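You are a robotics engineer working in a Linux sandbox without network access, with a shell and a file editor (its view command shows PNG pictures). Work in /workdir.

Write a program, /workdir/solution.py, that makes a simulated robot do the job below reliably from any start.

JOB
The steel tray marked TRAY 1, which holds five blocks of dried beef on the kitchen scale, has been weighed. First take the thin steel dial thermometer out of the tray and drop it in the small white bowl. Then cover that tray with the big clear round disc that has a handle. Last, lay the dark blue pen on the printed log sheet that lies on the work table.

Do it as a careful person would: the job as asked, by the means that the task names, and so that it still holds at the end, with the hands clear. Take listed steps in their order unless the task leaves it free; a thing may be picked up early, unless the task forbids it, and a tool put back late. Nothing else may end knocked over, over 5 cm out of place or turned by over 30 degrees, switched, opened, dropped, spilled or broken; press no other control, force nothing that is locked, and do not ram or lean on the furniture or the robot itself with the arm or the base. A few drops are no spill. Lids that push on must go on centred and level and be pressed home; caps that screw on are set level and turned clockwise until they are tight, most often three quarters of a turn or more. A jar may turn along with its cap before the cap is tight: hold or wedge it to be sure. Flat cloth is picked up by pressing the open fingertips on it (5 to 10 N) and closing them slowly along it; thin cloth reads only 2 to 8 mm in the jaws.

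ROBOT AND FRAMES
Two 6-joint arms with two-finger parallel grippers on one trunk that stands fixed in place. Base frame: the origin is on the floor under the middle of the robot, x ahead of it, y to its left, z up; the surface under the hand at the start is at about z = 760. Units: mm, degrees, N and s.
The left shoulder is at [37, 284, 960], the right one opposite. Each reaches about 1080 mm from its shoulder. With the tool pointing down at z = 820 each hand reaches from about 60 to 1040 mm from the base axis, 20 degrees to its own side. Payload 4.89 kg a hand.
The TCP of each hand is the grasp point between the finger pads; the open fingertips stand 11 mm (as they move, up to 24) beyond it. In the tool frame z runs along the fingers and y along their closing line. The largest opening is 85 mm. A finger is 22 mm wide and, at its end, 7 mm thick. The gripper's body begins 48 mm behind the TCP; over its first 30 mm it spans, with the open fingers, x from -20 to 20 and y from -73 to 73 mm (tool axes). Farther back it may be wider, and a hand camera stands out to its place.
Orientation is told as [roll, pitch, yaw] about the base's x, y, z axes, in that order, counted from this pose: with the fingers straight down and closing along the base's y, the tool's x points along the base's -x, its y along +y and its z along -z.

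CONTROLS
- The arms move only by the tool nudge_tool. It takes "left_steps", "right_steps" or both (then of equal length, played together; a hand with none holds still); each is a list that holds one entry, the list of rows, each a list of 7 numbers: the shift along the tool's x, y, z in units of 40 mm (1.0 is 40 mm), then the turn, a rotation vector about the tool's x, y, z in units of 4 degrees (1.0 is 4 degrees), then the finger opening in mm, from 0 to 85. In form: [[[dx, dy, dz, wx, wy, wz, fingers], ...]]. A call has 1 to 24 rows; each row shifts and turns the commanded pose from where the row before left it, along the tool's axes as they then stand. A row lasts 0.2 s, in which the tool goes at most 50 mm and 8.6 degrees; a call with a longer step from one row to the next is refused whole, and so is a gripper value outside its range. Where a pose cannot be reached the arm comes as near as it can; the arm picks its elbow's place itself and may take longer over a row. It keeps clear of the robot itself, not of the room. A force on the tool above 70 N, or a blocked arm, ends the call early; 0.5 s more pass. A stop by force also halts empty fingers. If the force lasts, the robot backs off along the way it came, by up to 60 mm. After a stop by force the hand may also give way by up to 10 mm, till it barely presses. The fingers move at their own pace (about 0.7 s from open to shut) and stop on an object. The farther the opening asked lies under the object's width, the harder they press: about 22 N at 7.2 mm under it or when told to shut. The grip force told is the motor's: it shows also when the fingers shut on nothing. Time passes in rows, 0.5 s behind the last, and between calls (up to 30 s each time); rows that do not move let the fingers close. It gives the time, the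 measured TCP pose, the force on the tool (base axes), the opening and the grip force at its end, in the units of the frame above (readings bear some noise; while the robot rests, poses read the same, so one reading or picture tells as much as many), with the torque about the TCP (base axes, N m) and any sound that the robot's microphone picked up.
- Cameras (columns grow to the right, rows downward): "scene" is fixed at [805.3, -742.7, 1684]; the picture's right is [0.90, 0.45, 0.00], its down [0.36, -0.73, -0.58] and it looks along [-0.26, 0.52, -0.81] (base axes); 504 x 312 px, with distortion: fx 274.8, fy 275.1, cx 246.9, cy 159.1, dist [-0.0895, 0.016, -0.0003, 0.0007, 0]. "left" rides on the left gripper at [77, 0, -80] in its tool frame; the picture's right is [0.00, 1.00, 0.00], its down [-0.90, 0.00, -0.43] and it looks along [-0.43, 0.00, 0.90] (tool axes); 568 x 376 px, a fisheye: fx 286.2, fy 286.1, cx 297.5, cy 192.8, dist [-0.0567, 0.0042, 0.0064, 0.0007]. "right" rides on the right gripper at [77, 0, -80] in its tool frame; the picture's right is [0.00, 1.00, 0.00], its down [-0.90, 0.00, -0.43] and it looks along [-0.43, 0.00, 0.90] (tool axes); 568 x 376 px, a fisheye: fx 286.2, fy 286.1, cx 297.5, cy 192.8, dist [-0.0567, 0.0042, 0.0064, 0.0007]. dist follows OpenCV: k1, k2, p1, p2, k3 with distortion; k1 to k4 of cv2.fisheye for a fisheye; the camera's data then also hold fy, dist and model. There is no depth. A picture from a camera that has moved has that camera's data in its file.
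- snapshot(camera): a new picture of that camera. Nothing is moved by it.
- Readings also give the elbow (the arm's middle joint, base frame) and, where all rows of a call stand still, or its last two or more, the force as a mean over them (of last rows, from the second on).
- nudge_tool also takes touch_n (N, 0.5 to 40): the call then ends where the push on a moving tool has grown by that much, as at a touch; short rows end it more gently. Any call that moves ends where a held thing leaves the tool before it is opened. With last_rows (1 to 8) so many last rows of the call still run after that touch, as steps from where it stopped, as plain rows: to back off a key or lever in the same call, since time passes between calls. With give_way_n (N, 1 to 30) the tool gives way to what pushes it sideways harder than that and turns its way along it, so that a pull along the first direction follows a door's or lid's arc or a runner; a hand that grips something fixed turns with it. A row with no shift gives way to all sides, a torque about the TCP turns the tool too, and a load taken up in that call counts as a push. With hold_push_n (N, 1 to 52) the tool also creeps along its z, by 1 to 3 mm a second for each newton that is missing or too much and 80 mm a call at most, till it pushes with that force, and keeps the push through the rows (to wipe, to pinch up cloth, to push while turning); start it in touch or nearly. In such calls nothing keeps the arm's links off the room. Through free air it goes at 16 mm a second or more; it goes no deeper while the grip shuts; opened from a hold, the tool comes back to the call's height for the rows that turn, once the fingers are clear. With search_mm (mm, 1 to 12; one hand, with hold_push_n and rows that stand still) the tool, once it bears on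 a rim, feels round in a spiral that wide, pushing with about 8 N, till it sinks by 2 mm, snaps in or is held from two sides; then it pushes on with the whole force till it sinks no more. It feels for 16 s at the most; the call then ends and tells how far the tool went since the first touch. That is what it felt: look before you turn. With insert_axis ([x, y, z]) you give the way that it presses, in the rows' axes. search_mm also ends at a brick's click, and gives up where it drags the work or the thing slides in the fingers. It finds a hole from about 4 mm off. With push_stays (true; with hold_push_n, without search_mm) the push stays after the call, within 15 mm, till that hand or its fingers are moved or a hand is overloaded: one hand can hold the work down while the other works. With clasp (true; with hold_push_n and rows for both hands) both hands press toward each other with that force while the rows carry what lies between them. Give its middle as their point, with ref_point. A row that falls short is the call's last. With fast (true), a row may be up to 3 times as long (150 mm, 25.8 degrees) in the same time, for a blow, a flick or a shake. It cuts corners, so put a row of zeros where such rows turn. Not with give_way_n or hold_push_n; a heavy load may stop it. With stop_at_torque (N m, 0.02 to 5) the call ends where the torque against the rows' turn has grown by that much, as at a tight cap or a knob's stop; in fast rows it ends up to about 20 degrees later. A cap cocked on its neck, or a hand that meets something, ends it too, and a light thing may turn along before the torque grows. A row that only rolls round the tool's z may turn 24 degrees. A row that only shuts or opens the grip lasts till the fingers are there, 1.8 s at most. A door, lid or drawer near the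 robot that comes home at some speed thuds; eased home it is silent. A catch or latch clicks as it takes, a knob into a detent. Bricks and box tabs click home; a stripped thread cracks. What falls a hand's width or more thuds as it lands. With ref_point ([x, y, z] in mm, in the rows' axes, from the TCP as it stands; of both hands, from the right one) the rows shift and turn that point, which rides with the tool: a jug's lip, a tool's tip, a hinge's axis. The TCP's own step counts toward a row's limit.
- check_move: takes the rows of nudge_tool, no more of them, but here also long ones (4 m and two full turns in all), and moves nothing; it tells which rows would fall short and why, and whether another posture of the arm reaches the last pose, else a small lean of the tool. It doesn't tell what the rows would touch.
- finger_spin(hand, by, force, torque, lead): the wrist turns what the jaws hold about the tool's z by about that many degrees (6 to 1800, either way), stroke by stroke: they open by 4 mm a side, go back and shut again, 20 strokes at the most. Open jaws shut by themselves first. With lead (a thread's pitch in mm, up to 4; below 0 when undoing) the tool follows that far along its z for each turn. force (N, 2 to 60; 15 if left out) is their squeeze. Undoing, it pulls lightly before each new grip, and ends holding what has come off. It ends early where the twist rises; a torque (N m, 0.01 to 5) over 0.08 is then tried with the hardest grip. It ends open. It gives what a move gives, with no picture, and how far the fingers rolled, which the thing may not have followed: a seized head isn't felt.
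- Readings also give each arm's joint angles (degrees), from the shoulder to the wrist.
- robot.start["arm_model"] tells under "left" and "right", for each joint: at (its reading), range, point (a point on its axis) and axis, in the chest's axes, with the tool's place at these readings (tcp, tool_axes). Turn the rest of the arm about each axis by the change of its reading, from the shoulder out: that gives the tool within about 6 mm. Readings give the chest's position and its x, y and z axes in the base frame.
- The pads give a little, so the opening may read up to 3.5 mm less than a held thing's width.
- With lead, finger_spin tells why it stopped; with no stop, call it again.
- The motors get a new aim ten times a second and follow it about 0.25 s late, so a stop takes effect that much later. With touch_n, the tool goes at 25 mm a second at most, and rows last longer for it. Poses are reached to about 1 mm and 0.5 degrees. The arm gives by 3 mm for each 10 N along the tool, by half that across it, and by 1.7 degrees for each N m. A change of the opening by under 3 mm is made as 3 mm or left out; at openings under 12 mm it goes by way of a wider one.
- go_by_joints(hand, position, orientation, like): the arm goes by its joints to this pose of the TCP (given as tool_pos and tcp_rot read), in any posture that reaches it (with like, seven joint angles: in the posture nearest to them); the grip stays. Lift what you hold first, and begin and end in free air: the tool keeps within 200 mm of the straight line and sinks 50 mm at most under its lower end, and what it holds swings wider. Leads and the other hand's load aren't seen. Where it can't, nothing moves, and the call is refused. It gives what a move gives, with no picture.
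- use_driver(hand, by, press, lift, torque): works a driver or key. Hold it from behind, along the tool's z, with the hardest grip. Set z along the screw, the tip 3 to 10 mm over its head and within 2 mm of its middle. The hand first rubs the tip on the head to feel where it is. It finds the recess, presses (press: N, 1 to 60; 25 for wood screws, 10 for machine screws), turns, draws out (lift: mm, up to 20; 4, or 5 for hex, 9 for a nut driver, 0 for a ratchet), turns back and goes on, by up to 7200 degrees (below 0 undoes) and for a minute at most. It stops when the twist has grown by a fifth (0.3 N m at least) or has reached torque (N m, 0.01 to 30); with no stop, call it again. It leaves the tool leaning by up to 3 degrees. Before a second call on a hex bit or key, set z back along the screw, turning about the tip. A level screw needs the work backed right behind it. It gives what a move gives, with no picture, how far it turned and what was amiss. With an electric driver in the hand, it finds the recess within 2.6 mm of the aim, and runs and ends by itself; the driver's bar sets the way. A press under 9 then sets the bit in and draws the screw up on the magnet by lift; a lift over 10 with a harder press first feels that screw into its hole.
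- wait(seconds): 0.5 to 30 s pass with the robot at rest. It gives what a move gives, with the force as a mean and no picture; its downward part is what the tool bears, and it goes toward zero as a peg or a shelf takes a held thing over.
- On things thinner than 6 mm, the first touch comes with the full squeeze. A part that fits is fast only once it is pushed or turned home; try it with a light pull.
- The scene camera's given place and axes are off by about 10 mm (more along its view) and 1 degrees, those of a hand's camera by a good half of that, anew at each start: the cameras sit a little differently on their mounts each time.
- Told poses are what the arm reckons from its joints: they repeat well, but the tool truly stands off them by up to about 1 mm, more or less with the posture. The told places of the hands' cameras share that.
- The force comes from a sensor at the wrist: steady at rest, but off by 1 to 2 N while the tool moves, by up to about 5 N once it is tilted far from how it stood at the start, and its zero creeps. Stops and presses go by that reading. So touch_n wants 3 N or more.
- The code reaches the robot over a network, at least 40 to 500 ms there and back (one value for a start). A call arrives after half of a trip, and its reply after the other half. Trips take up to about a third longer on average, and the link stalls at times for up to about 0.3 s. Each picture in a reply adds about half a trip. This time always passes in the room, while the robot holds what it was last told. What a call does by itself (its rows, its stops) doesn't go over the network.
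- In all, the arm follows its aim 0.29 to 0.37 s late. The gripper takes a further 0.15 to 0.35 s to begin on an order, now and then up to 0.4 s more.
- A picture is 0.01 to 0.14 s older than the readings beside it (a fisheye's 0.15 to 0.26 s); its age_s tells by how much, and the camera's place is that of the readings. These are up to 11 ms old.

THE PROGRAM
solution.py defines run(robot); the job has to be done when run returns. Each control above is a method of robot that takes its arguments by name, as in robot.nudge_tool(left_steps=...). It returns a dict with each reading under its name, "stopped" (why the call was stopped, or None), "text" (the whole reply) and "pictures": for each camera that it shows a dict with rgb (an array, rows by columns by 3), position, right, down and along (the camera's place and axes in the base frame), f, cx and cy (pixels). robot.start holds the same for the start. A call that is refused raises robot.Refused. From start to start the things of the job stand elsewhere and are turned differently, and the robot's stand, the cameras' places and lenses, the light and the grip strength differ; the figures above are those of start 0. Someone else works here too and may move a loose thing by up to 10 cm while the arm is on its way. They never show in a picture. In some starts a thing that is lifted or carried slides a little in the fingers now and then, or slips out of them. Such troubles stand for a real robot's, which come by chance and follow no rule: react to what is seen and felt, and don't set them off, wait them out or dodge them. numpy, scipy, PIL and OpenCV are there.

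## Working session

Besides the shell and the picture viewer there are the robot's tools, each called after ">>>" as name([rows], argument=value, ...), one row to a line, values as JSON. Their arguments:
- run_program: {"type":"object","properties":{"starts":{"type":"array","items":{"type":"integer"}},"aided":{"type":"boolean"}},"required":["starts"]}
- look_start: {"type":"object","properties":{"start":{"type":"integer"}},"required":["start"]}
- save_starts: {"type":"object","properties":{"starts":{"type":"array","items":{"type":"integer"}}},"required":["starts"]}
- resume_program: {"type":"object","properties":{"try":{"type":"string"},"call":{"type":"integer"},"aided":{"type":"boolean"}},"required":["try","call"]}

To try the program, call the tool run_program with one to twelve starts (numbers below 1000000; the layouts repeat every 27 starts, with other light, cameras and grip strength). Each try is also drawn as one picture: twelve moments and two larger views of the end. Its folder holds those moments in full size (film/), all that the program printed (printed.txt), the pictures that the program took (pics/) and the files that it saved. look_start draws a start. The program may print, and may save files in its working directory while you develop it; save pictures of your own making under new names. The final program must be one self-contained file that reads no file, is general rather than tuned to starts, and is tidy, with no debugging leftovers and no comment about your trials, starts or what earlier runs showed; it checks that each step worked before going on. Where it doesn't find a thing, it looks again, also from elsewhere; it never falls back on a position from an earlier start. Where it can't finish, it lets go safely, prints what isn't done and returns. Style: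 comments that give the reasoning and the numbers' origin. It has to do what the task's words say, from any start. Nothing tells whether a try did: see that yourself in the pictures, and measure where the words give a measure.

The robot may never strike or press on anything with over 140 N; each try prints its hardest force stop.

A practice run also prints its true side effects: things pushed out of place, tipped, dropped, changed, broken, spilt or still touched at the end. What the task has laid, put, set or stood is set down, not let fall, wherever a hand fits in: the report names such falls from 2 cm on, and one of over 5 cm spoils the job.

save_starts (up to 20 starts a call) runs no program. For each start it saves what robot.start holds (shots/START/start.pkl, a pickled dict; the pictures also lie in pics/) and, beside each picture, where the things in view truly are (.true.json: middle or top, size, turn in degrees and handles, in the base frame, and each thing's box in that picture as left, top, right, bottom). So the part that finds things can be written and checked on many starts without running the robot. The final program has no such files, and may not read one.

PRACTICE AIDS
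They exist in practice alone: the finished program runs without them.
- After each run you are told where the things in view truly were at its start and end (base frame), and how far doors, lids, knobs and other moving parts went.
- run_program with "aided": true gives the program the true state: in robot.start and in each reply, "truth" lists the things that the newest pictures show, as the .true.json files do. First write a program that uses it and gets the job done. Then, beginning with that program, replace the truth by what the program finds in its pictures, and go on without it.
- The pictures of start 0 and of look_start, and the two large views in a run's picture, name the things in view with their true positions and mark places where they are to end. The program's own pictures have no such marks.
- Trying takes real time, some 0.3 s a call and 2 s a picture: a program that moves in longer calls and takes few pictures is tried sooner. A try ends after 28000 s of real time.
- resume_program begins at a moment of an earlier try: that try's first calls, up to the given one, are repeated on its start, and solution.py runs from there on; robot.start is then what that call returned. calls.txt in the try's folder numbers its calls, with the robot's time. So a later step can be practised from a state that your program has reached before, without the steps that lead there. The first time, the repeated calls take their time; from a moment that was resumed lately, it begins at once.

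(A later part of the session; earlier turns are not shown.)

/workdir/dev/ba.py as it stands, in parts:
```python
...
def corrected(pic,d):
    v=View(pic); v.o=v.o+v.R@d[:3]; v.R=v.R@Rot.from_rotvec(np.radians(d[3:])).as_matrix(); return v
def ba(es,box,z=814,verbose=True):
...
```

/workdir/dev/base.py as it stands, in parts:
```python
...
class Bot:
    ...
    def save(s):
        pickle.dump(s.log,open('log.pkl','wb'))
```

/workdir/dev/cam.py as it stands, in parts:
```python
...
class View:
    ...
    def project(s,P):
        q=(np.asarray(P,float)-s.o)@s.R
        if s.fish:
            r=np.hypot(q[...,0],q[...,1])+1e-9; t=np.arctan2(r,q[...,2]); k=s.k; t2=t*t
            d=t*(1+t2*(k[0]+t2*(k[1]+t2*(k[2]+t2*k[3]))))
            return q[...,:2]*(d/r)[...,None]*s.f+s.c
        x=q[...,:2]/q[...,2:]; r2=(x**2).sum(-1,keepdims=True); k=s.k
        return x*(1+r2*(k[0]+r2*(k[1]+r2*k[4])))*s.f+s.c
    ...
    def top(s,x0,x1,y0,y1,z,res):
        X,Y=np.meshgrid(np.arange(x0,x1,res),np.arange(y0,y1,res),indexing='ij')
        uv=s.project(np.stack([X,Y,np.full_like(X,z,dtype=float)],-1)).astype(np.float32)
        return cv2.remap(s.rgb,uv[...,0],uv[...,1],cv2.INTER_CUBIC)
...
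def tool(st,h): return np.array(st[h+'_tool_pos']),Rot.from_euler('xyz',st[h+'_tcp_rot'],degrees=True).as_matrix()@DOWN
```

View /workdir/view/a.png

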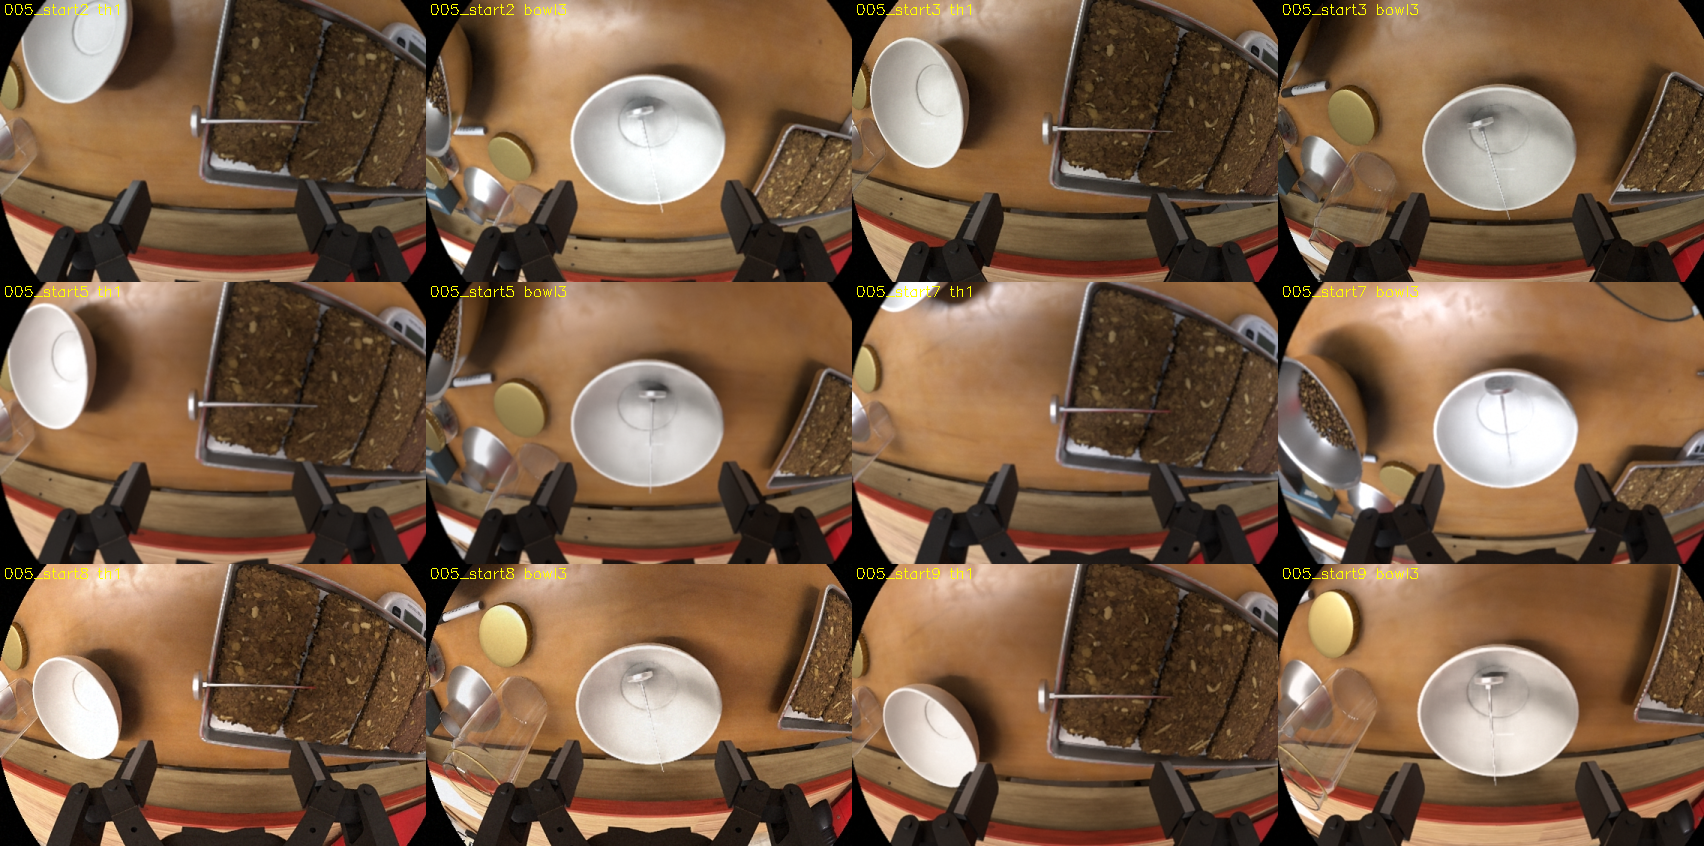

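```bash
cd /workdir; cat > dev/ba_all.py <<'E'
from ba import *
import glob,os
M=pickle.load(open('dev/mounts.pkl','rb')) if os.path.exists('dev/mounts.pkl') else {}
for d in sorted(glob.glob('runs/00[4-9]*')):
    L=pickle.load(open(d+'/log.pkl','rb')); tr=L[0]['truth']['steel tray']['centre']
    for h,tags,box in[('left',('trayview','ba1','ba2','ba3'),(tr[0]-110,tr[0]+110,tr[1]-200,tr[1]+200)),('right',('ba1','ba3','th1','bowlview'),(tr[0]-120,tr[0]+90,tr[1]-260,tr[1]))]:
        if (d,h) in M: continue
        es=[e for e in L if e['cam']==h and e['tag'] in tags]
        if len(es)<4: continue
        x=ba(es,box,verbose=False); M[d,h]=x[:6]; print(d,h,x.round(2))
pickle.dump(M,open('dev/mounts.pkl','wb'))
E
python3 -c "
import numpy as np; np.set_printoptions(suppress=True)
import sys; sys.path.insert(0,'dev'); exec(open('dev/ba_all.py').read())"
cat > dev/fing.py <<'E'
from ba import *
M=pickle.load(open('dev/mounts.pkl','rb'))
# fingers seen on the plane x=+11 (near side) with the reference mount
rows=[]
for (d,h),m in list(M.items())[:8]:
    L=pickle.load(open(d+'/log.pkl','rb')); e=[e for e in L if e['cam']==h and e['tag']=='start'][0]
    v=corrected(e['pic'],m); p,R=tool(e['st'],h); w=e['st'][h+'_grip_width']; t=[]
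    for sg in(-1,1):
        Zz,Y=np.meshgrid(np.arange(18,-32,-1/8),np.arange(30,56,1/8),indexing='ij')
        uv=v.project(p+np.stack([0*Y+11,sg*Y,Zz],-1)@R.T).astype(np.float32)
        im=(255*(cv2.remap(v.rgb,uv[...,0],uv[...,1],cv2.INTER_CUBIC)/255.)**.6).astype(np.uint8)
        for y in(42.6,49.6): im[::4,int((y-30)*8)]=(0,255,0)
        for z in(11,-26.5): im[int((18-z)*8),::4]=(0,255,0)
        t.append(im[:,::sg])
    rows.append(np.hstack(t))
save('view/a.png',np.vstack([np.hstack(rows[:4]),np.hstack(rows[4:])]))
E
python3 dev/fing.py
```

```text
runs/004_start1 left [  4.06   3.07   5.61   0.01   0.04  -0.36 813.04]
runs/004_start1 right [ -1.35  -3.05  -0.59   0.48   0.18  -0.5  813.35]
runs/005_start2 left [ -1.53  -2.34 -10.19   0.08   1.4   -0.04 813.65]
runs/005_start2 right [ -1.9    1.6    3.57   0.07   0.38  -0.02 812.76]
runs/005_start3 left [  1.71  -3.68  -9.43   0.7    0.11   0.07 813.94]
runs/005_start3 right [ -2.61  -4.71   2.76  -0.1    0.8   -0.58 812.49]
runs/005_start5 left [  3.11   3.49  -0.45  -0.     0.31  -0.06 814.34]
runs/005_start5 right [ -0.32   1.85  -1.62  -0.17   0.71   0.34 814.08]
runs/005_start7 left [ -1.58   0.79   1.18   0.39   0.    -0.15 813.  ]
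runs/005_start7 right [ -6.35  -0.48 -15.74  -0.06   0.15  -0.16 814.03]
runs/005_start8 left [ -2.22  -1.71  -6.31   0.26  -0.01   0.47 813.4 ]
runs/005_start8 right [ -0.8    1.84 -11.4   -0.75   0.18  -0.3  813.47]
runs/005_start9 left [  0.35  -3.6   -0.7    0.13  -0.19  -0.08 814.04]
runs/005_start9 right [ -1.34  -4.86   9.42   0.35   0.98   0.15 813.5 ]
```

View /workdir/view/a.png

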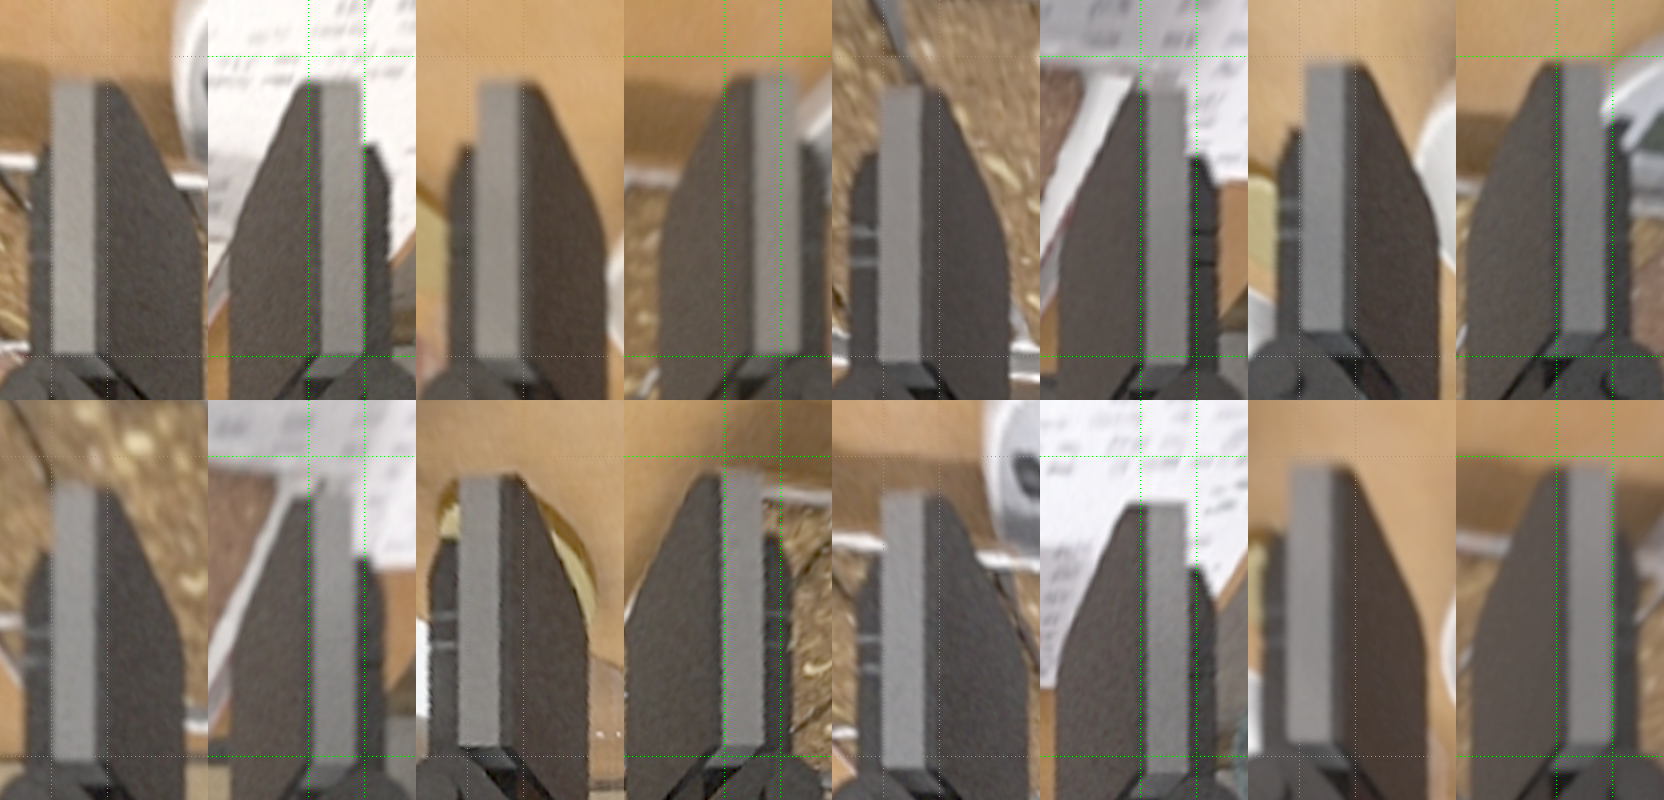

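```bash
cd /workdir; mkdir -p src; cat > src/a_head.py <<'E'
"""Thermometer from the tray into the bowl, clear disc onto the tray, pen onto the log sheet.

The right hand moves the thermometer, the left hand the disc and the pen. Everything is found
with the hand cameras, by fitting the known outline of each thing to the pictures. Each step
looks again just before the fingers shut, watches the grip while it carries, looks at its result,
and starts over from what it then sees if the result is not right.

Units: mm, degrees, N. Places are in the base frame unless said otherwise.
"""
import itertools

import cv2
import numpy as np
from scipy.spatial.transform import Rotation

# Sizes of the things and heights at which they rest, measured on them.
TABLE_Z = 760.0
TRAY_HALF = (260.0, 102.0)    # half length and half width, over the rim
TRAY_Z = 817.0                # top of the rim, with the tray on the scale
BOWL_R, BOWL_Z = 75.0, 828.0  # outer edge of the rim
DIAL_R, DIAL_T = 14.5, 5.5    # radius and thickness of the thermometer's dial
STEM_END = 119.0              # from the middle of the dial to the point of the stem
DISC_R, DISC_T = 156.0, 6.0
BAR_Z, BAR_HALF = 30.5, 40.0  # handle: axis of the bar over the disc's underside, half its span
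PEN_HALF, PEN_R = 78.0, 5.0
SHEET_HALF = (139.5, 108.0)   # US letter

UP = np.array([0.0, 0.0, 1.0])
DOWN = np.diag([-1.0, 1.0, -1.0])  # tool axes at roll = pitch = yaw = 0


class Unfinished(Exception):
    """The job cannot go on; the text says why."""


# ---------------------------------------------------------------- geometry

def heading(angle):
    """Level unit vector(s) at this angle from the base's x."""
    angle = np.radians(angle)
    return np.stack([np.cos(angle), np.sin(angle), np.zeros_like(angle)], -1)


def wrap(angle, period=360.0):
    return (angle + period / 2) % period - period / 2


def turn(yaw, pitch=0.0, roll=0.0):
    return Rotation.from_euler('ZYX', [yaw, pitch, roll], degrees=True).as_matrix()


def leaned(axes, lean, towards):
    """The tool axes, tipped so that the fingers point `lean` degrees towards that heading."""
    return Rotation.from_rotvec(np.cross(heading(towards), UP) * lean, degrees=True).as_matrix() @ axes


def placed(points, pose):
    """A thing's own points in the base frame. A pose is x, y, z, yaw, pitch, roll."""
    return np.asarray(points, float) @ turn(*pose[3:]).T + pose[:3]


def apart(a, b):
    """Level distance between two places."""
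    return float(np.hypot(a[0] - b[0], a[1] - b[1]))


def tip_reach(opening):
    """How far the fingertips stand beyond the TCP: they swing on 57.5 mm links, from 11 mm when
    open to 24 mm when shut."""
    return np.sqrt(57.5 ** 2 - (opening / 2 - 5.7) ** 2) - 33.0


def box_corners(*ranges):
    return np.array(list(itertools.product(*ranges)), float)


E
cat > src/b_view.py <<'E'
# ---------------------------------------------------------------- pictures

class View:
    """A hand camera's picture as a few cue images, with the camera's pose.

    The cues are logarithms, so that differences within one picture do not depend on exposure
    or colour cast. Table and beef are brown, whereas all the things sought are grey, white or
    blue: `grey` (blue over green and red) sets them off even in shadow.
    """

    def __init__(self, picture, tool, mount, opening):
        self.place = tool[0] + tool[1] @ mount[0]
        self.axes = tool[1] @ mount[1]
        self.focus = np.array([picture['f'], picture['fy']], np.float32)
        self.middle = np.array([picture['cx'], picture['cy']], np.float32)
        self.dist = [float(k) for k in picture['dist']]
        # The offset of 10 grey levels keeps the grain of dark parts from counting as colour.
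        red, green, blue = np.moveaxis(np.asarray(picture['rgb'], np.float32) + 10, -1, 0)
        light = np.log((red + green + blue) / 3)
        grey = np.log(blue / (0.3 * red + 0.7 * green))
        self.cues = {'light': light, 'grey': grey, 'white': grey + 0.5 * light, 'dark': grey - light}
        self.hidden = self.hidden_pixels(light.shape, tool, opening)

    def hidden_pixels(self, shape, tool, opening):
        """0 where the room shows, NaN on the hand's own fingers and outside the lens's circle."""
        rows, cols = np.indices(shape)
        mask = (np.hypot(cols - self.middle[0], rows - self.middle[1]) > 284).astype(np.uint8)
        if opening is not None:
            tip, half = tip_reach(opening), opening / 2
            parts = [box_corners((-20, 20), np.linspace(-78, 78, 9), (-90, tip - 42))]
            for side in (-1, 1):
                parts.append(box_corners((-11, 11), (side * (half - 1), side * (half + 8)), (tip - 45, tip - 1)))
                parts.append(box_corners((-8, 8), (side * half, side * (half + 14)), (tip - 45, tip - 10)))
            for part in parts:
                outline = cv2.convexHull(self.project(tool[0] + part @ tool[1].T).round().astype(np.int32))
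                cv2.fillConvexPoly(mask, outline, 1)
        return np.where(mask, np.nan, 0).astype(np.float32)

    def project(self, points):
        """Pixels of base-frame points, by OpenCV's fisheye model."""
        seen = (points.astype(np.float32) - self.place.astype(np.float32)) @ self.axes.astype(np.float32)
        off = np.hypot(seen[..., 0], seen[..., 1]) + 1e-6
        angle = np.minimum(np.arctan2(off, seen[..., 2]), 1.4)  # beyond the lens's circle anyway
        square, (k1, k2, k3, k4) = angle * angle, self.dist
        bent = angle * (1 + square * (k1 + square * (k2 + square * (k3 + square * k4))))
        return seen[..., :2] * (bent / off)[..., None] * self.focus + self.middle

    def sample(self, cue, points):
        """The cue at a 2-D array of points; NaN where the camera cannot see."""
        return cv2.remap(self.cues[cue] + self.hidden, self.project(points), None, cv2.INTER_LINEAR,
                         borderMode=cv2.BORDER_CONSTANT, borderValue=np.nan)


class Outline:
    """What a thing looks like: pairs of its own points, with more of a cue at the first (on the
    thing) than at the second (beside it). `step` is the difference that counts as clear."""

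    def __init__(self, cue, step, pairs):
        self.cue, self.step = cue, step
        self.on = np.concatenate([on for on, _ in pairs]).astype(np.float32)
        self.off = np.concatenate([off for _, off in pairs]).astype(np.float32)

    def votes(self, view, poses):
        """For each pose and pair, from 1 (as expected) to -1 (the reverse); NaN if out of sight."""
        turns = Rotation.from_euler('ZYX', poses[:, 3:], degrees=True).as_matrix().astype(np.float32)
        on, off = (view.sample(self.cue, points @ turns.transpose(0, 2, 1) + poses[:, None, :3].astype(np.float32))
                   for points in (self.on, self.off))
        return np.tanh((on - off) / self.step)

    def score(self, view, poses):
        """Mean vote for each pose; what is out of sight counts as no evidence."""
        poses = np.atleast_2d(poses)
        return np.concatenate([np.nan_to_num(self.votes(view, poses[i:i + 4000])).mean(1)
                               for i in range(0, len(poses), 4000)])


def edge(start, end, count, outward, inside, outside):
    """Pairs along a straight edge, so far inside and outside of it."""
    points, outward = np.linspace(start, end, count), np.asarray(outward, float)
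    return points - inside * outward, points + outside * outward


def ring(radius_on, radius_off, count, z=0.0):
    spokes = heading(np.arange(count) * 360.0 / count)
    return spokes * radius_on + z * UP, spokes * radius_off + z * UP


def rectangle(half, spacing, inside, outside):
    """Pairs round a rectangle, leaving out its corners, which may be rounded."""
    x, y = half
    along, across = int(2 * x / spacing), int(2 * y / spacing)
    return ([edge((12 - x, s * y, 0), (x - 12, s * y, 0), along, (0, s, 0), inside, outside) for s in (-1, 1)]
            + [edge((s * x, 12 - y, 0), (s * x, y - 12, 0), across, (s, 0, 0), inside, outside) for s in (-1, 1)])


def rod(start, end, count, inside, outside, z=0.0):
    """Pairs along both sides of a rod that lies along x, at these distances from its axis."""
    return [edge((start, 0, z), (end, 0, z), count, (0, s, 0), -inside, outside) for s in (-1, 1)]


def grid(x, y, z, yaw=(0,), pitch=(0,), roll=(0,)):
    """All poses made of these values."""
    return np.stack(np.meshgrid(x, y, z, yaw, pitch, roll, indexing='ij'), -1).reshape(-1, 6).astype(float)


def around(value, span, step):
    return value + np.arange(-int(span / step), int(span / step) + 1) * step


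def refine(score, pose, steps, halvings=3):
    """Climb to the best pose nearby, halving the steps at each top. A step of 0 fixes that part."""
    moves = grid(*[(0, -step, step) if step else (0,) for step in steps])
    for _ in range(halvings + 1):
        for _ in range(12):
            best = int(np.argmax(score(pose + moves)))
            pose = pose + moves[best]
            if best == 0:
                break
        moves = moves / 2
    return pose


def finger_outline(opening):
    """The light side strips of both pads and their dark inner faces, in the tool frame."""
    tip, half, pairs = tip_reach(opening) + FP[0], opening / 2, []
    for s in (-1, 1):
        inner, outer, base = s * (half + FP[1]), s * (half + FP[2]), tip - FP[3]
        face, back = s * (half + FP[4]), FP[5]
        pairs += [edge((11, inner, tip - 2), (11, inner, base + 2), 12, (0, -s, 0), 0.7, 0.7),
                  edge((11, outer, tip - 14), (11, outer, base + 2), 8, (0, s, 0), 0.7, 0.7),
                  edge((11, inner + s, base), (11, outer - s, base), 6, (0, 0, -1), 1.0, 1.0),
                  edge((8, face, tip), (-8, face, tip), 8, (0, s, -0.5), 0.8, 0.8),
                  edge((back, face, tip - 3), (back, face, base + 3), 10, (0, s, 0), 0.8, 0.8),
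                  edge((11, face, tip), (11, inner + s, tip), 5, (0, 0, -1), 1.0, 1.0)]
    return Outline('light', 0.4, pairs)


def true_mount(shots, mount):
    """The camera's real place and axes in the tool frame, from its pictures of its own fingers.

    The told mount is off by up to 15 mm along the view. Fitting the fingers corrects it best
    just where it matters, at the fingertips. `shots` are pictures with their finger openings.
    """
    tool = np.zeros(3), np.eye(3)
    seen = [(finger_outline(opening), View(picture, tool, mount, None)) for picture, opening in shots]

    def score(poses):
        # The fingers fix the turn only weakly, so the told one, good to about 0.6 degrees, weighs in.
        return np.mean([outline.score(view, poses) for outline, view in seen], 0) - PRIOR * (poses[:, 3:] ** 2).sum(1)

    shifts = grid(around(0, 12, 1.0), around(0, 12, 1.0), around(0, 26, 2.0))
    shifts[:, :3] = shifts[:, :3] @ mount[1].T
    pose = refine(score, shifts[np.argmax(score(shifts))], (0.5, 0.5, 0.5, 0.3, 0.3, 0.3))
    back = turn(*pose[3:]).T
    return (back @ (mount[0] - pose[:3]), back @ mount[1]), float(score(pose[None])[0])


FP = [-2.5, 1.5, 7.0, 34.0, 0.0, -11.0]
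PRIOR = 0.01
E
cat > dev/lib.py <<'E'
import sys,glob,pickle,os,time,json
import numpy as np
np.set_printoptions(suppress=True,linewidth=170,precision=2)
for f in sorted(glob.glob('/workdir/src/*.py')): exec(compile(open(f).read(),f,'exec'))
def tool_of(st,h): return np.array(st[h+'_tool_pos'],float),turn(*st[h+'_tcp_rot'][::-1])@DOWN
def told_mount(pic,tool): return (np.array(pic['position'])-tool[0])@tool[1], Rotation.from_matrix(tool[1].T@np.array([pic['right'],pic['down'],pic['along']]).T).as_matrix()
def save(f,rgb): cv2.imwrite(f,np.ascontiguousarray(rgb[...,::-1]))
def load(d): return pickle.load(open(d+'/log.pkl','rb'))
def mosaic(ims,cols,f='view/a.png'):
    ims=list(ims)
    while len(ims)%cols: ims.append(np.zeros_like(ims[0]))
    save(f,np.vstack([np.hstack(ims[i:i+cols]) for i in range(0,len(ims),cols)]))
E
cat > dev/ba2.py <<'E'
# reference mounts in the tool frame, from told tool poses
exec(open('/workdir/dev/lib.py').read())
import cam, ba
M={}
for d in sorted(glob.glob('runs/00[4-5]*')):
    L=load(d); tr=L[0]['truth']['steel tray']['centre']
    for h,tags,box in[('left',('trayview','ba1','ba2','ba3'),(tr[0]-110,tr[0]+110,tr[1]-200,tr[1]+200)),('right',('ba1','ba3','th1','bowlview'),(tr[0]-120,tr[0]+90,tr[1]-260,tr[1]))]:
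        e0=[e for e in L if e['cam']==h][0]; m0=told_mount(e0['pic'],tool_of(e0['st'],h))
        es=[]
        for e in L:
            if e['cam']==h and e['tag'] in tags:
                p,R=tool_of(e['st'],h); A=R@m0[1]
                es.append({'pic':{**e['pic'],'position':p+R@m0[0],'right':A[:,0],'down':A[:,1],'along':A[:,2]}})
        x=ba.ba(es,box,verbose=False)
        M[d,h]=(m0[0]+m0[1]@x[:3],m0[1]@Rotation.from_rotvec(x[3:6],degrees=True).as_matrix())
pickle.dump(M,open('dev/mounts2.pkl','wb'))
E
python3 dev/ba2.py
cat > dev/t_mount.py <<'E'
exec(open('/workdir/dev/lib.py').read())
M=pickle.load(open('dev/mounts2.pkl','rb'))
D=[]
for (d,h),m in M.items():
    L=load(d); es=[e for e in L if e['cam']==h][:2]
    D.append((d,h,m,told_mount(es[0]['pic'],tool_of(es[0]['st'],h)),[(e['pic'],e['st'][h+'_grip_width']) for e in es]))
def ev(verbose):
    E=[];out=[]
    for d,h,m,m0,shots in D:
        t=time.time(); m1,s=true_mount(shots,m0); out.append(m1)
        r=[]
        for P in([0,0,24],[0,0,100],[60,0,300]):
            q=(np.array(P)-m[0])@m[1]; r+=list(m1[0]+m1[1]@q-P)
        rot=Rotation.from_matrix(m1[1]@m[1].T).as_rotvec(degrees=True); E.append(np.r_[r,rot])
        if verbose: print(d[5:],h,'%.2f'%s,np.array(r).round(1),rot,'%.1fs'%(time.time()-t))
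    print('mean',np.mean(E,0)); print('std ',np.std(E,0)); return out
out=ev(True)
for PRIOR in(0.002,0.03,10): print(PRIOR); ev(False)
E
python3 dev/t_mount.py
```

```text
004_start1 left 0.85 [ 0.5 -0.4  0.1  0.2 -0.5  0.1 -0.6 -0.6  0.3] [ 0.07 -0.23  0.13] 0.5s
004_start1 right 0.90 [ 0.4  0.3  0.3 -0.1  0.3  0.3 -1.4  0.3  0.7] [-0.03 -0.38 -0.12] 0.5s
005_start2 left 0.83 [ 0.9  0.3  0.9  0.3 -0.3  0.9 -1.3 -1.1  1.4] [ 0.42 -0.44  0.62] 0.6s
005_start2 right 0.90 [ 1.   0.8 -3.2  0.7  0.8 -3.2  0.1  0.6 -3. ] [ 0.04 -0.18  0.  ] 0.5s
005_start3 left 0.81 [ 0.5  0.1  0.2 -0.2 -0.2  0.2 -2.2 -1.1  0.8] [ 0.24 -0.56  0.01] 0.5s
005_start3 right 0.89 [ 0.7  0.2 -0.6  0.1 -0.1 -0.6 -1.2 -0.9 -0.2] [ 0.22 -0.38  0.04] 0.5s
005_start5 left 0.82 [ 0.6 -0.   0.6  0.6 -0.4  0.6  0.4 -1.   0.7] [ 0.23 -0.04  0.19] 0.5s
005_start5 right 0.86 [ 0.9  0.7 -1.6  1.4  0.4 -1.6  2.9 -0.2 -2.1] [0.22 0.43 0.19] 0.6s
005_start7 left 0.83 [ 0.1 -0.3  0.2 -0.3 -0.4  0.2 -1.5 -0.3  0.5] [ 0.09 -0.33  0.43] 0.5s
005_start7 right 0.88 [ 0.8 -0.5  1.   0.9 -0.2  1.   1.2  0.2  0.9] [-0.19  0.08 -0.25] 0.5s
005_start8 left 0.84 [-0.   0.   0.4 -0.2 -0.   0.4 -0.6 -0.1  0.5] [ 0.04 -0.13  0.06] 0.5s
005_start8 right 0.90 [ 1.2  0.1 -0.6  1.2 -0.1 -0.6  1.4 -0.4 -0.7] [0.13 0.04 0.09] 0.5s
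005_start9 left 0.82 [-0.1  0.5  2.  -1.   0.2  2.  -3.5 -0.9  2.7] [ 0.26 -0.71 -0.2 ] 0.5s
005_start9 right 0.89 [ 0.3 -0.1  0.1 -0.4 -0.3  0.1 -2.4 -0.4  0.7] [ 0.14 -0.56  0.36] 0.5s
mean [ 0.55  0.12 -0.01  0.23 -0.06 -0.01 -0.62 -0.41  0.24  0.13 -0.24  0.11]
std  [0.36 0.37 1.2  0.65 0.34 1.19 1.63 0.52 1.35 0.14 0.29 0.23]
0.002
mean [ 0.5   0.13 -0.03  0.05  0.06 -0.04 -1.13 -0.12  0.31  0.06 -0.34  0.03]
std  [0.38 0.36 1.19 0.82 0.39 1.19 2.21 0.71 1.39 0.16 0.41 0.2 ]
0.03
mean [ 0.61  0.11  0.01  0.42 -0.18  0.01 -0.08 -0.76  0.15  0.22 -0.14  0.19]
std  [0.37 0.36 1.2  0.68 0.33 1.2  1.64 0.52 1.33 0.16 0.29 0.26]
10
mean [ 0.64  0.06  0.17  0.56 -0.34  0.16  0.35 -1.14  0.22  0.3  -0.06  0.23]
std  [0.41 0.4  1.25 0.79 0.67 1.25 1.91 1.78 1.37 0.37 0.33 0.26]
```

```bash
cd /workdir; ls; ls src dev runs; cat src/a_head.py; cat src/b_view.py
```

```text
__pycache__
dev
pics
runs
shots
solution.py
src
start0
view
dev:
aided.py
ba.py
ba2.py
ba_all.py
base.py
cam.py
fing.py
lib.py
lm.py
m003.npy
meas.py
mont.py
mounts.pkl
mounts2.pkl
t_mount.py
tab.py

runs:
003_start0
004_start1
005_start2
005_start3
005_start5
005_start7
005_start8
005_start9

src:
a_head.py
b_view.py
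"""Thermometer from the tray into the bowl, clear disc onto the tray, pen onto the log sheet.

The right hand moves the thermometer, the left hand the disc and the pen. Everything is found
with the hand cameras, by fitting the known outline of each thing to the pictures. Each step
looks again just before the fingers shut, watches the grip while it carries, looks at its result,
and starts over from what it then sees if the result is not right.

Units: mm, degrees, N. Places are in the base frame unless said otherwise.
"""
import itertools

import cv2
import numpy as np
from scipy.spatial.transform import Rotation

# Sizes of the things and heights at which they rest, measured on them.
TABLE_Z = 760.0
TRAY_HALF = (260.0, 102.0)    # half length and half width, over the rim
TRAY_Z = 817.0                # top of the rim, with the tray on the scale
BOWL_R, BOWL_Z = 75.0, 828.0  # outer edge of the rim
DIAL_R, DIAL_T = 14.5, 5.5    # radius and thickness of the thermometer's dial
STEM_END = 119.0              # from the middle of the dial to the point of the stem
DISC_R, DISC_T = 156.0, 6.0
BAR_Z, BAR_HALF = 30.5, 40.0  # handle: axis of the bar over the disc's underside, half its span
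PEN_HALF, PEN_R = 78.0, 5.0
SHEET_HALF = (139.5, 108.0)   # US letter

UP = np.array([0.0, 0.0, 1.0])
DOWN = np.diag([-1.0, 1.0, -1.0])  # tool axes at roll = pitch = yaw = 0


class Unfinished(Exception):
    """The job cannot go on; the text says why."""


# ---------------------------------------------------------------- geometry

def heading(angle):
    """Level unit vector(s) at this angle from the base's x."""
    angle = np.radians(angle)
    return np.stack([np.cos(angle), np.sin(angle), np.zeros_like(angle)], -1)


def wrap(angle, period=360.0):
    return (angle + period / 2) % period - period / 2


def turn(yaw, pitch=0.0, roll=0.0):
    return Rotation.from_euler('ZYX', [yaw, pitch, roll], degrees=True).as_matrix()


def leaned(axes, lean, towards):
    """The tool axes, tipped so that the fingers point `lean` degrees towards that heading."""
    return Rotation.from_rotvec(np.cross(heading(towards), UP) * lean, degrees=True).as_matrix() @ axes


def placed(points, pose):
    """A thing's own points in the base frame. A pose is x, y, z, yaw, pitch, roll."""
    return np.asarray(points, float) @ turn(*pose[3:]).T + pose[:3]


def apart(a, b):
    """Level distance between two places."""
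    return float(np.hypot(a[0] - b[0], a[1] - b[1]))


def tip_reach(opening):
    """How far the fingertips stand beyond the TCP: they swing on 57.5 mm links, from 11 mm when
    open to 24 mm when shut."""
    return np.sqrt(57.5 ** 2 - (opening / 2 - 5.7) ** 2) - 33.0


def box_corners(*ranges):
    return np.array(list(itertools.product(*ranges)), float)


# ---------------------------------------------------------------- pictures

class View:
    """A hand camera's picture as a few cue images, with the camera's pose.

    The cues are logarithms, so that differences within one picture do not depend on exposure
    or colour cast. Table and beef are brown, whereas all the things sought are grey, white or
    blue: `grey` (blue over green and red) sets them off even in shadow.
    """

    def __init__(self, picture, tool, mount, opening):
        self.place = tool[0] + tool[1] @ mount[0]
        self.axes = tool[1] @ mount[1]
        self.focus = np.array([picture['f'], picture['fy']], np.float32)
        self.middle = np.array([picture['cx'], picture['cy']], np.float32)
        self.dist = [float(k) for k in picture['dist']]
        # The offset of 10 grey levels keeps the grain of dark parts from counting as colour.
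        red, green, blue = np.moveaxis(np.asarray(picture['rgb'], np.float32) + 10, -1, 0)
        light = np.log((red + green + blue) / 3)
        grey = np.log(blue / (0.3 * red + 0.7 * green))
        self.cues = {'light': light, 'grey': grey, 'white': grey + 0.5 * light, 'dark': grey - light}
        self.hidden = self.hidden_pixels(light.shape, tool, opening)

    def hidden_pixels(self, shape, tool, opening):
        """0 where the room shows, NaN on the hand's own fingers and outside the lens's circle."""
        rows, cols = np.indices(shape)
        mask = (np.hypot(cols - self.middle[0], rows - self.middle[1]) > 284).astype(np.uint8)
        if opening is not None:
            tip, half = tip_reach(opening), opening / 2
            parts = [box_corners((-20, 20), np.linspace(-78, 78, 9), (-90, tip - 42))]
            for side in (-1, 1):
                parts.append(box_corners((-11, 11), (side * (half - 1), side * (half + 8)), (tip - 45, tip - 1)))
                parts.append(box_corners((-8, 8), (side * half, side * (half + 14)), (tip - 45, tip - 10)))
            for part in parts:
                outline = cv2.convexHull(self.project(tool[0] + part @ tool[1].T).round().astype(np.int32))
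                cv2.fillConvexPoly(mask, outline, 1)
        return np.where(mask, np.nan, 0).astype(np.float32)

    def project(self, points):
        """Pixels of base-frame points, by OpenCV's fisheye model."""
        seen = (points.astype(np.float32) - self.place.astype(np.float32)) @ self.axes.astype(np.float32)
        off = np.hypot(seen[..., 0], seen[..., 1]) + 1e-6
        angle = np.minimum(np.arctan2(off, seen[..., 2]), 1.4)  # beyond the lens's circle anyway
        square, (k1, k2, k3, k4) = angle * angle, self.dist
        bent = angle * (1 + square * (k1 + square * (k2 + square * (k3 + square * k4))))
        return seen[..., :2] * (bent / off)[..., None] * self.focus + self.middle

    def sample(self, cue, points):
        """The cue at a 2-D array of points; NaN where the camera cannot see."""
        return cv2.remap(self.cues[cue] + self.hidden, self.project(points), None, cv2.INTER_LINEAR,
                         borderMode=cv2.BORDER_CONSTANT, borderValue=np.nan)


class Outline:
    """What a thing looks like: pairs of its own points, with more of a cue at the first (on the
    thing) than at the second (beside it). `step` is the difference that counts as clear."""

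    def __init__(self, cue, step, pairs):
        self.cue, self.step = cue, step
        self.on = np.concatenate([on for on, _ in pairs]).astype(np.float32)
        self.off = np.concatenate([off for _, off in pairs]).astype(np.float32)

    def votes(self, view, poses):
        """For each pose and pair, from 1 (as expected) to -1 (the reverse); NaN if out of sight."""
        turns = Rotation.from_euler('ZYX', poses[:, 3:], degrees=True).as_matrix().astype(np.float32)
        on, off = (view.sample(self.cue, points @ turns.transpose(0, 2, 1) + poses[:, None, :3].astype(np.float32))
                   for points in (self.on, self.off))
        return np.tanh((on - off) / self.step)

    def score(self, view, poses):
        """Mean vote for each pose; what is out of sight counts as no evidence."""
        poses = np.atleast_2d(poses)
        return np.concatenate([np.nan_to_num(self.votes(view, poses[i:i + 4000])).mean(1)
                               for i in range(0, len(poses), 4000)])


def edge(start, end, count, outward, inside, outside):
    """Pairs along a straight edge, so far inside and outside of it."""
    points, outward = np.linspace(start, end, count), np.asarray(outward, float)
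    return points - inside * outward, points + outside * outward


def ring(radius_on, radius_off, count, z=0.0):
    spokes = heading(np.arange(count) * 360.0 / count)
    return spokes * radius_on + z * UP, spokes * radius_off + z * UP


def rectangle(half, spacing, inside, outside):
    """Pairs round a rectangle, leaving out its corners, which may be rounded."""
    x, y = half
    along, across = int(2 * x / spacing), int(2 * y / spacing)
    return ([edge((12 - x, s * y, 0), (x - 12, s * y, 0), along, (0, s, 0), inside, outside) for s in (-1, 1)]
            + [edge((s * x, 12 - y, 0), (s * x, y - 12, 0), across, (s, 0, 0), inside, outside) for s in (-1, 1)])


def rod(start, end, count, inside, outside, z=0.0):
    """Pairs along both sides of a rod that lies along x, at these distances from its axis."""
    return [edge((start, 0, z), (end, 0, z), count, (0, s, 0), -inside, outside) for s in (-1, 1)]


def grid(x, y, z, yaw=(0,), pitch=(0,), roll=(0,)):
    """All poses made of these values."""
    return np.stack(np.meshgrid(x, y, z, yaw, pitch, roll, indexing='ij'), -1).reshape(-1, 6).astype(float)


def around(value, span, step):
    return value + np.arange(-int(span / step), int(span / step) + 1) * step


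def refine(score, pose, steps, halvings=3):
    """Climb to the best pose nearby, halving the steps at each top. A step of 0 fixes that part."""
    moves = grid(*[(0, -step, step) if step else (0,) for step in steps])
    for _ in range(halvings + 1):
        for _ in range(12):
            best = int(np.argmax(score(pose + moves)))
            pose = pose + moves[best]
            if best == 0:
                break
        moves = moves / 2
    return pose


def finger_outline(opening):
    """The light side strips of both pads and their dark inner faces, in the tool frame."""
    tip, half, pairs = tip_reach(opening) + FP[0], opening / 2, []
    for s in (-1, 1):
        inner, outer, base = s * (half + FP[1]), s * (half + FP[2]), tip - FP[3]
        face, back = s * (half + FP[4]), FP[5]
        pairs += [edge((11, inner, tip - 2), (11, inner, base + 2), 12, (0, -s, 0), 0.7, 0.7),
                  edge((11, outer, tip - 14), (11, outer, base + 2), 8, (0, s, 0), 0.7, 0.7),
                  edge((11, inner + s, base), (11, outer - s, base), 6, (0, 0, -1), 1.0, 1.0),
                  edge((8, face, tip), (-8, face, tip), 8, (0, s, -0.5), 0.8, 0.8),
                  edge((back, face, tip - 3), (back, face, base + 3), 10, (0, s, 0), 0.8, 0.8),
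                  edge((11, face, tip), (11, inner + s, tip), 5, (0, 0, -1), 1.0, 1.0)]
    return Outline('light', 0.4, pairs)


def true_mount(shots, mount):
    """The camera's real place and axes in the tool frame, from its pictures of its own fingers.

    The told mount is off by up to 15 mm along the view. Fitting the fingers corrects it best
    just where it matters, at the fingertips. `shots` are pictures with their finger openings.
    """
    tool = np.zeros(3), np.eye(3)
    seen = [(finger_outline(opening), View(picture, tool, mount, None)) for picture, opening in shots]

    def score(poses):
        # The fingers fix the turn only weakly, so the told one, good to about 0.6 degrees, weighs in.
        return np.mean([outline.score(view, poses) for outline, view in seen], 0) - PRIOR * (poses[:, 3:] ** 2).sum(1)

    shifts = grid(around(0, 12, 1.0), around(0, 12, 1.0), around(0, 26, 2.0))
    shifts[:, :3] = shifts[:, :3] @ mount[1].T
    pose = refine(score, shifts[np.argmax(score(shifts))], (0.5, 0.5, 0.5, 0.3, 0.3, 0.3))
    back = turn(*pose[3:]).T
    return (back @ (mount[0] - pose[:3]), back @ mount[1]), float(score(pose[None])[0])


FP = [-2.5, 1.5, 7.0, 34.0, 0.0, -11.0]
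PRIOR = 0.01
```

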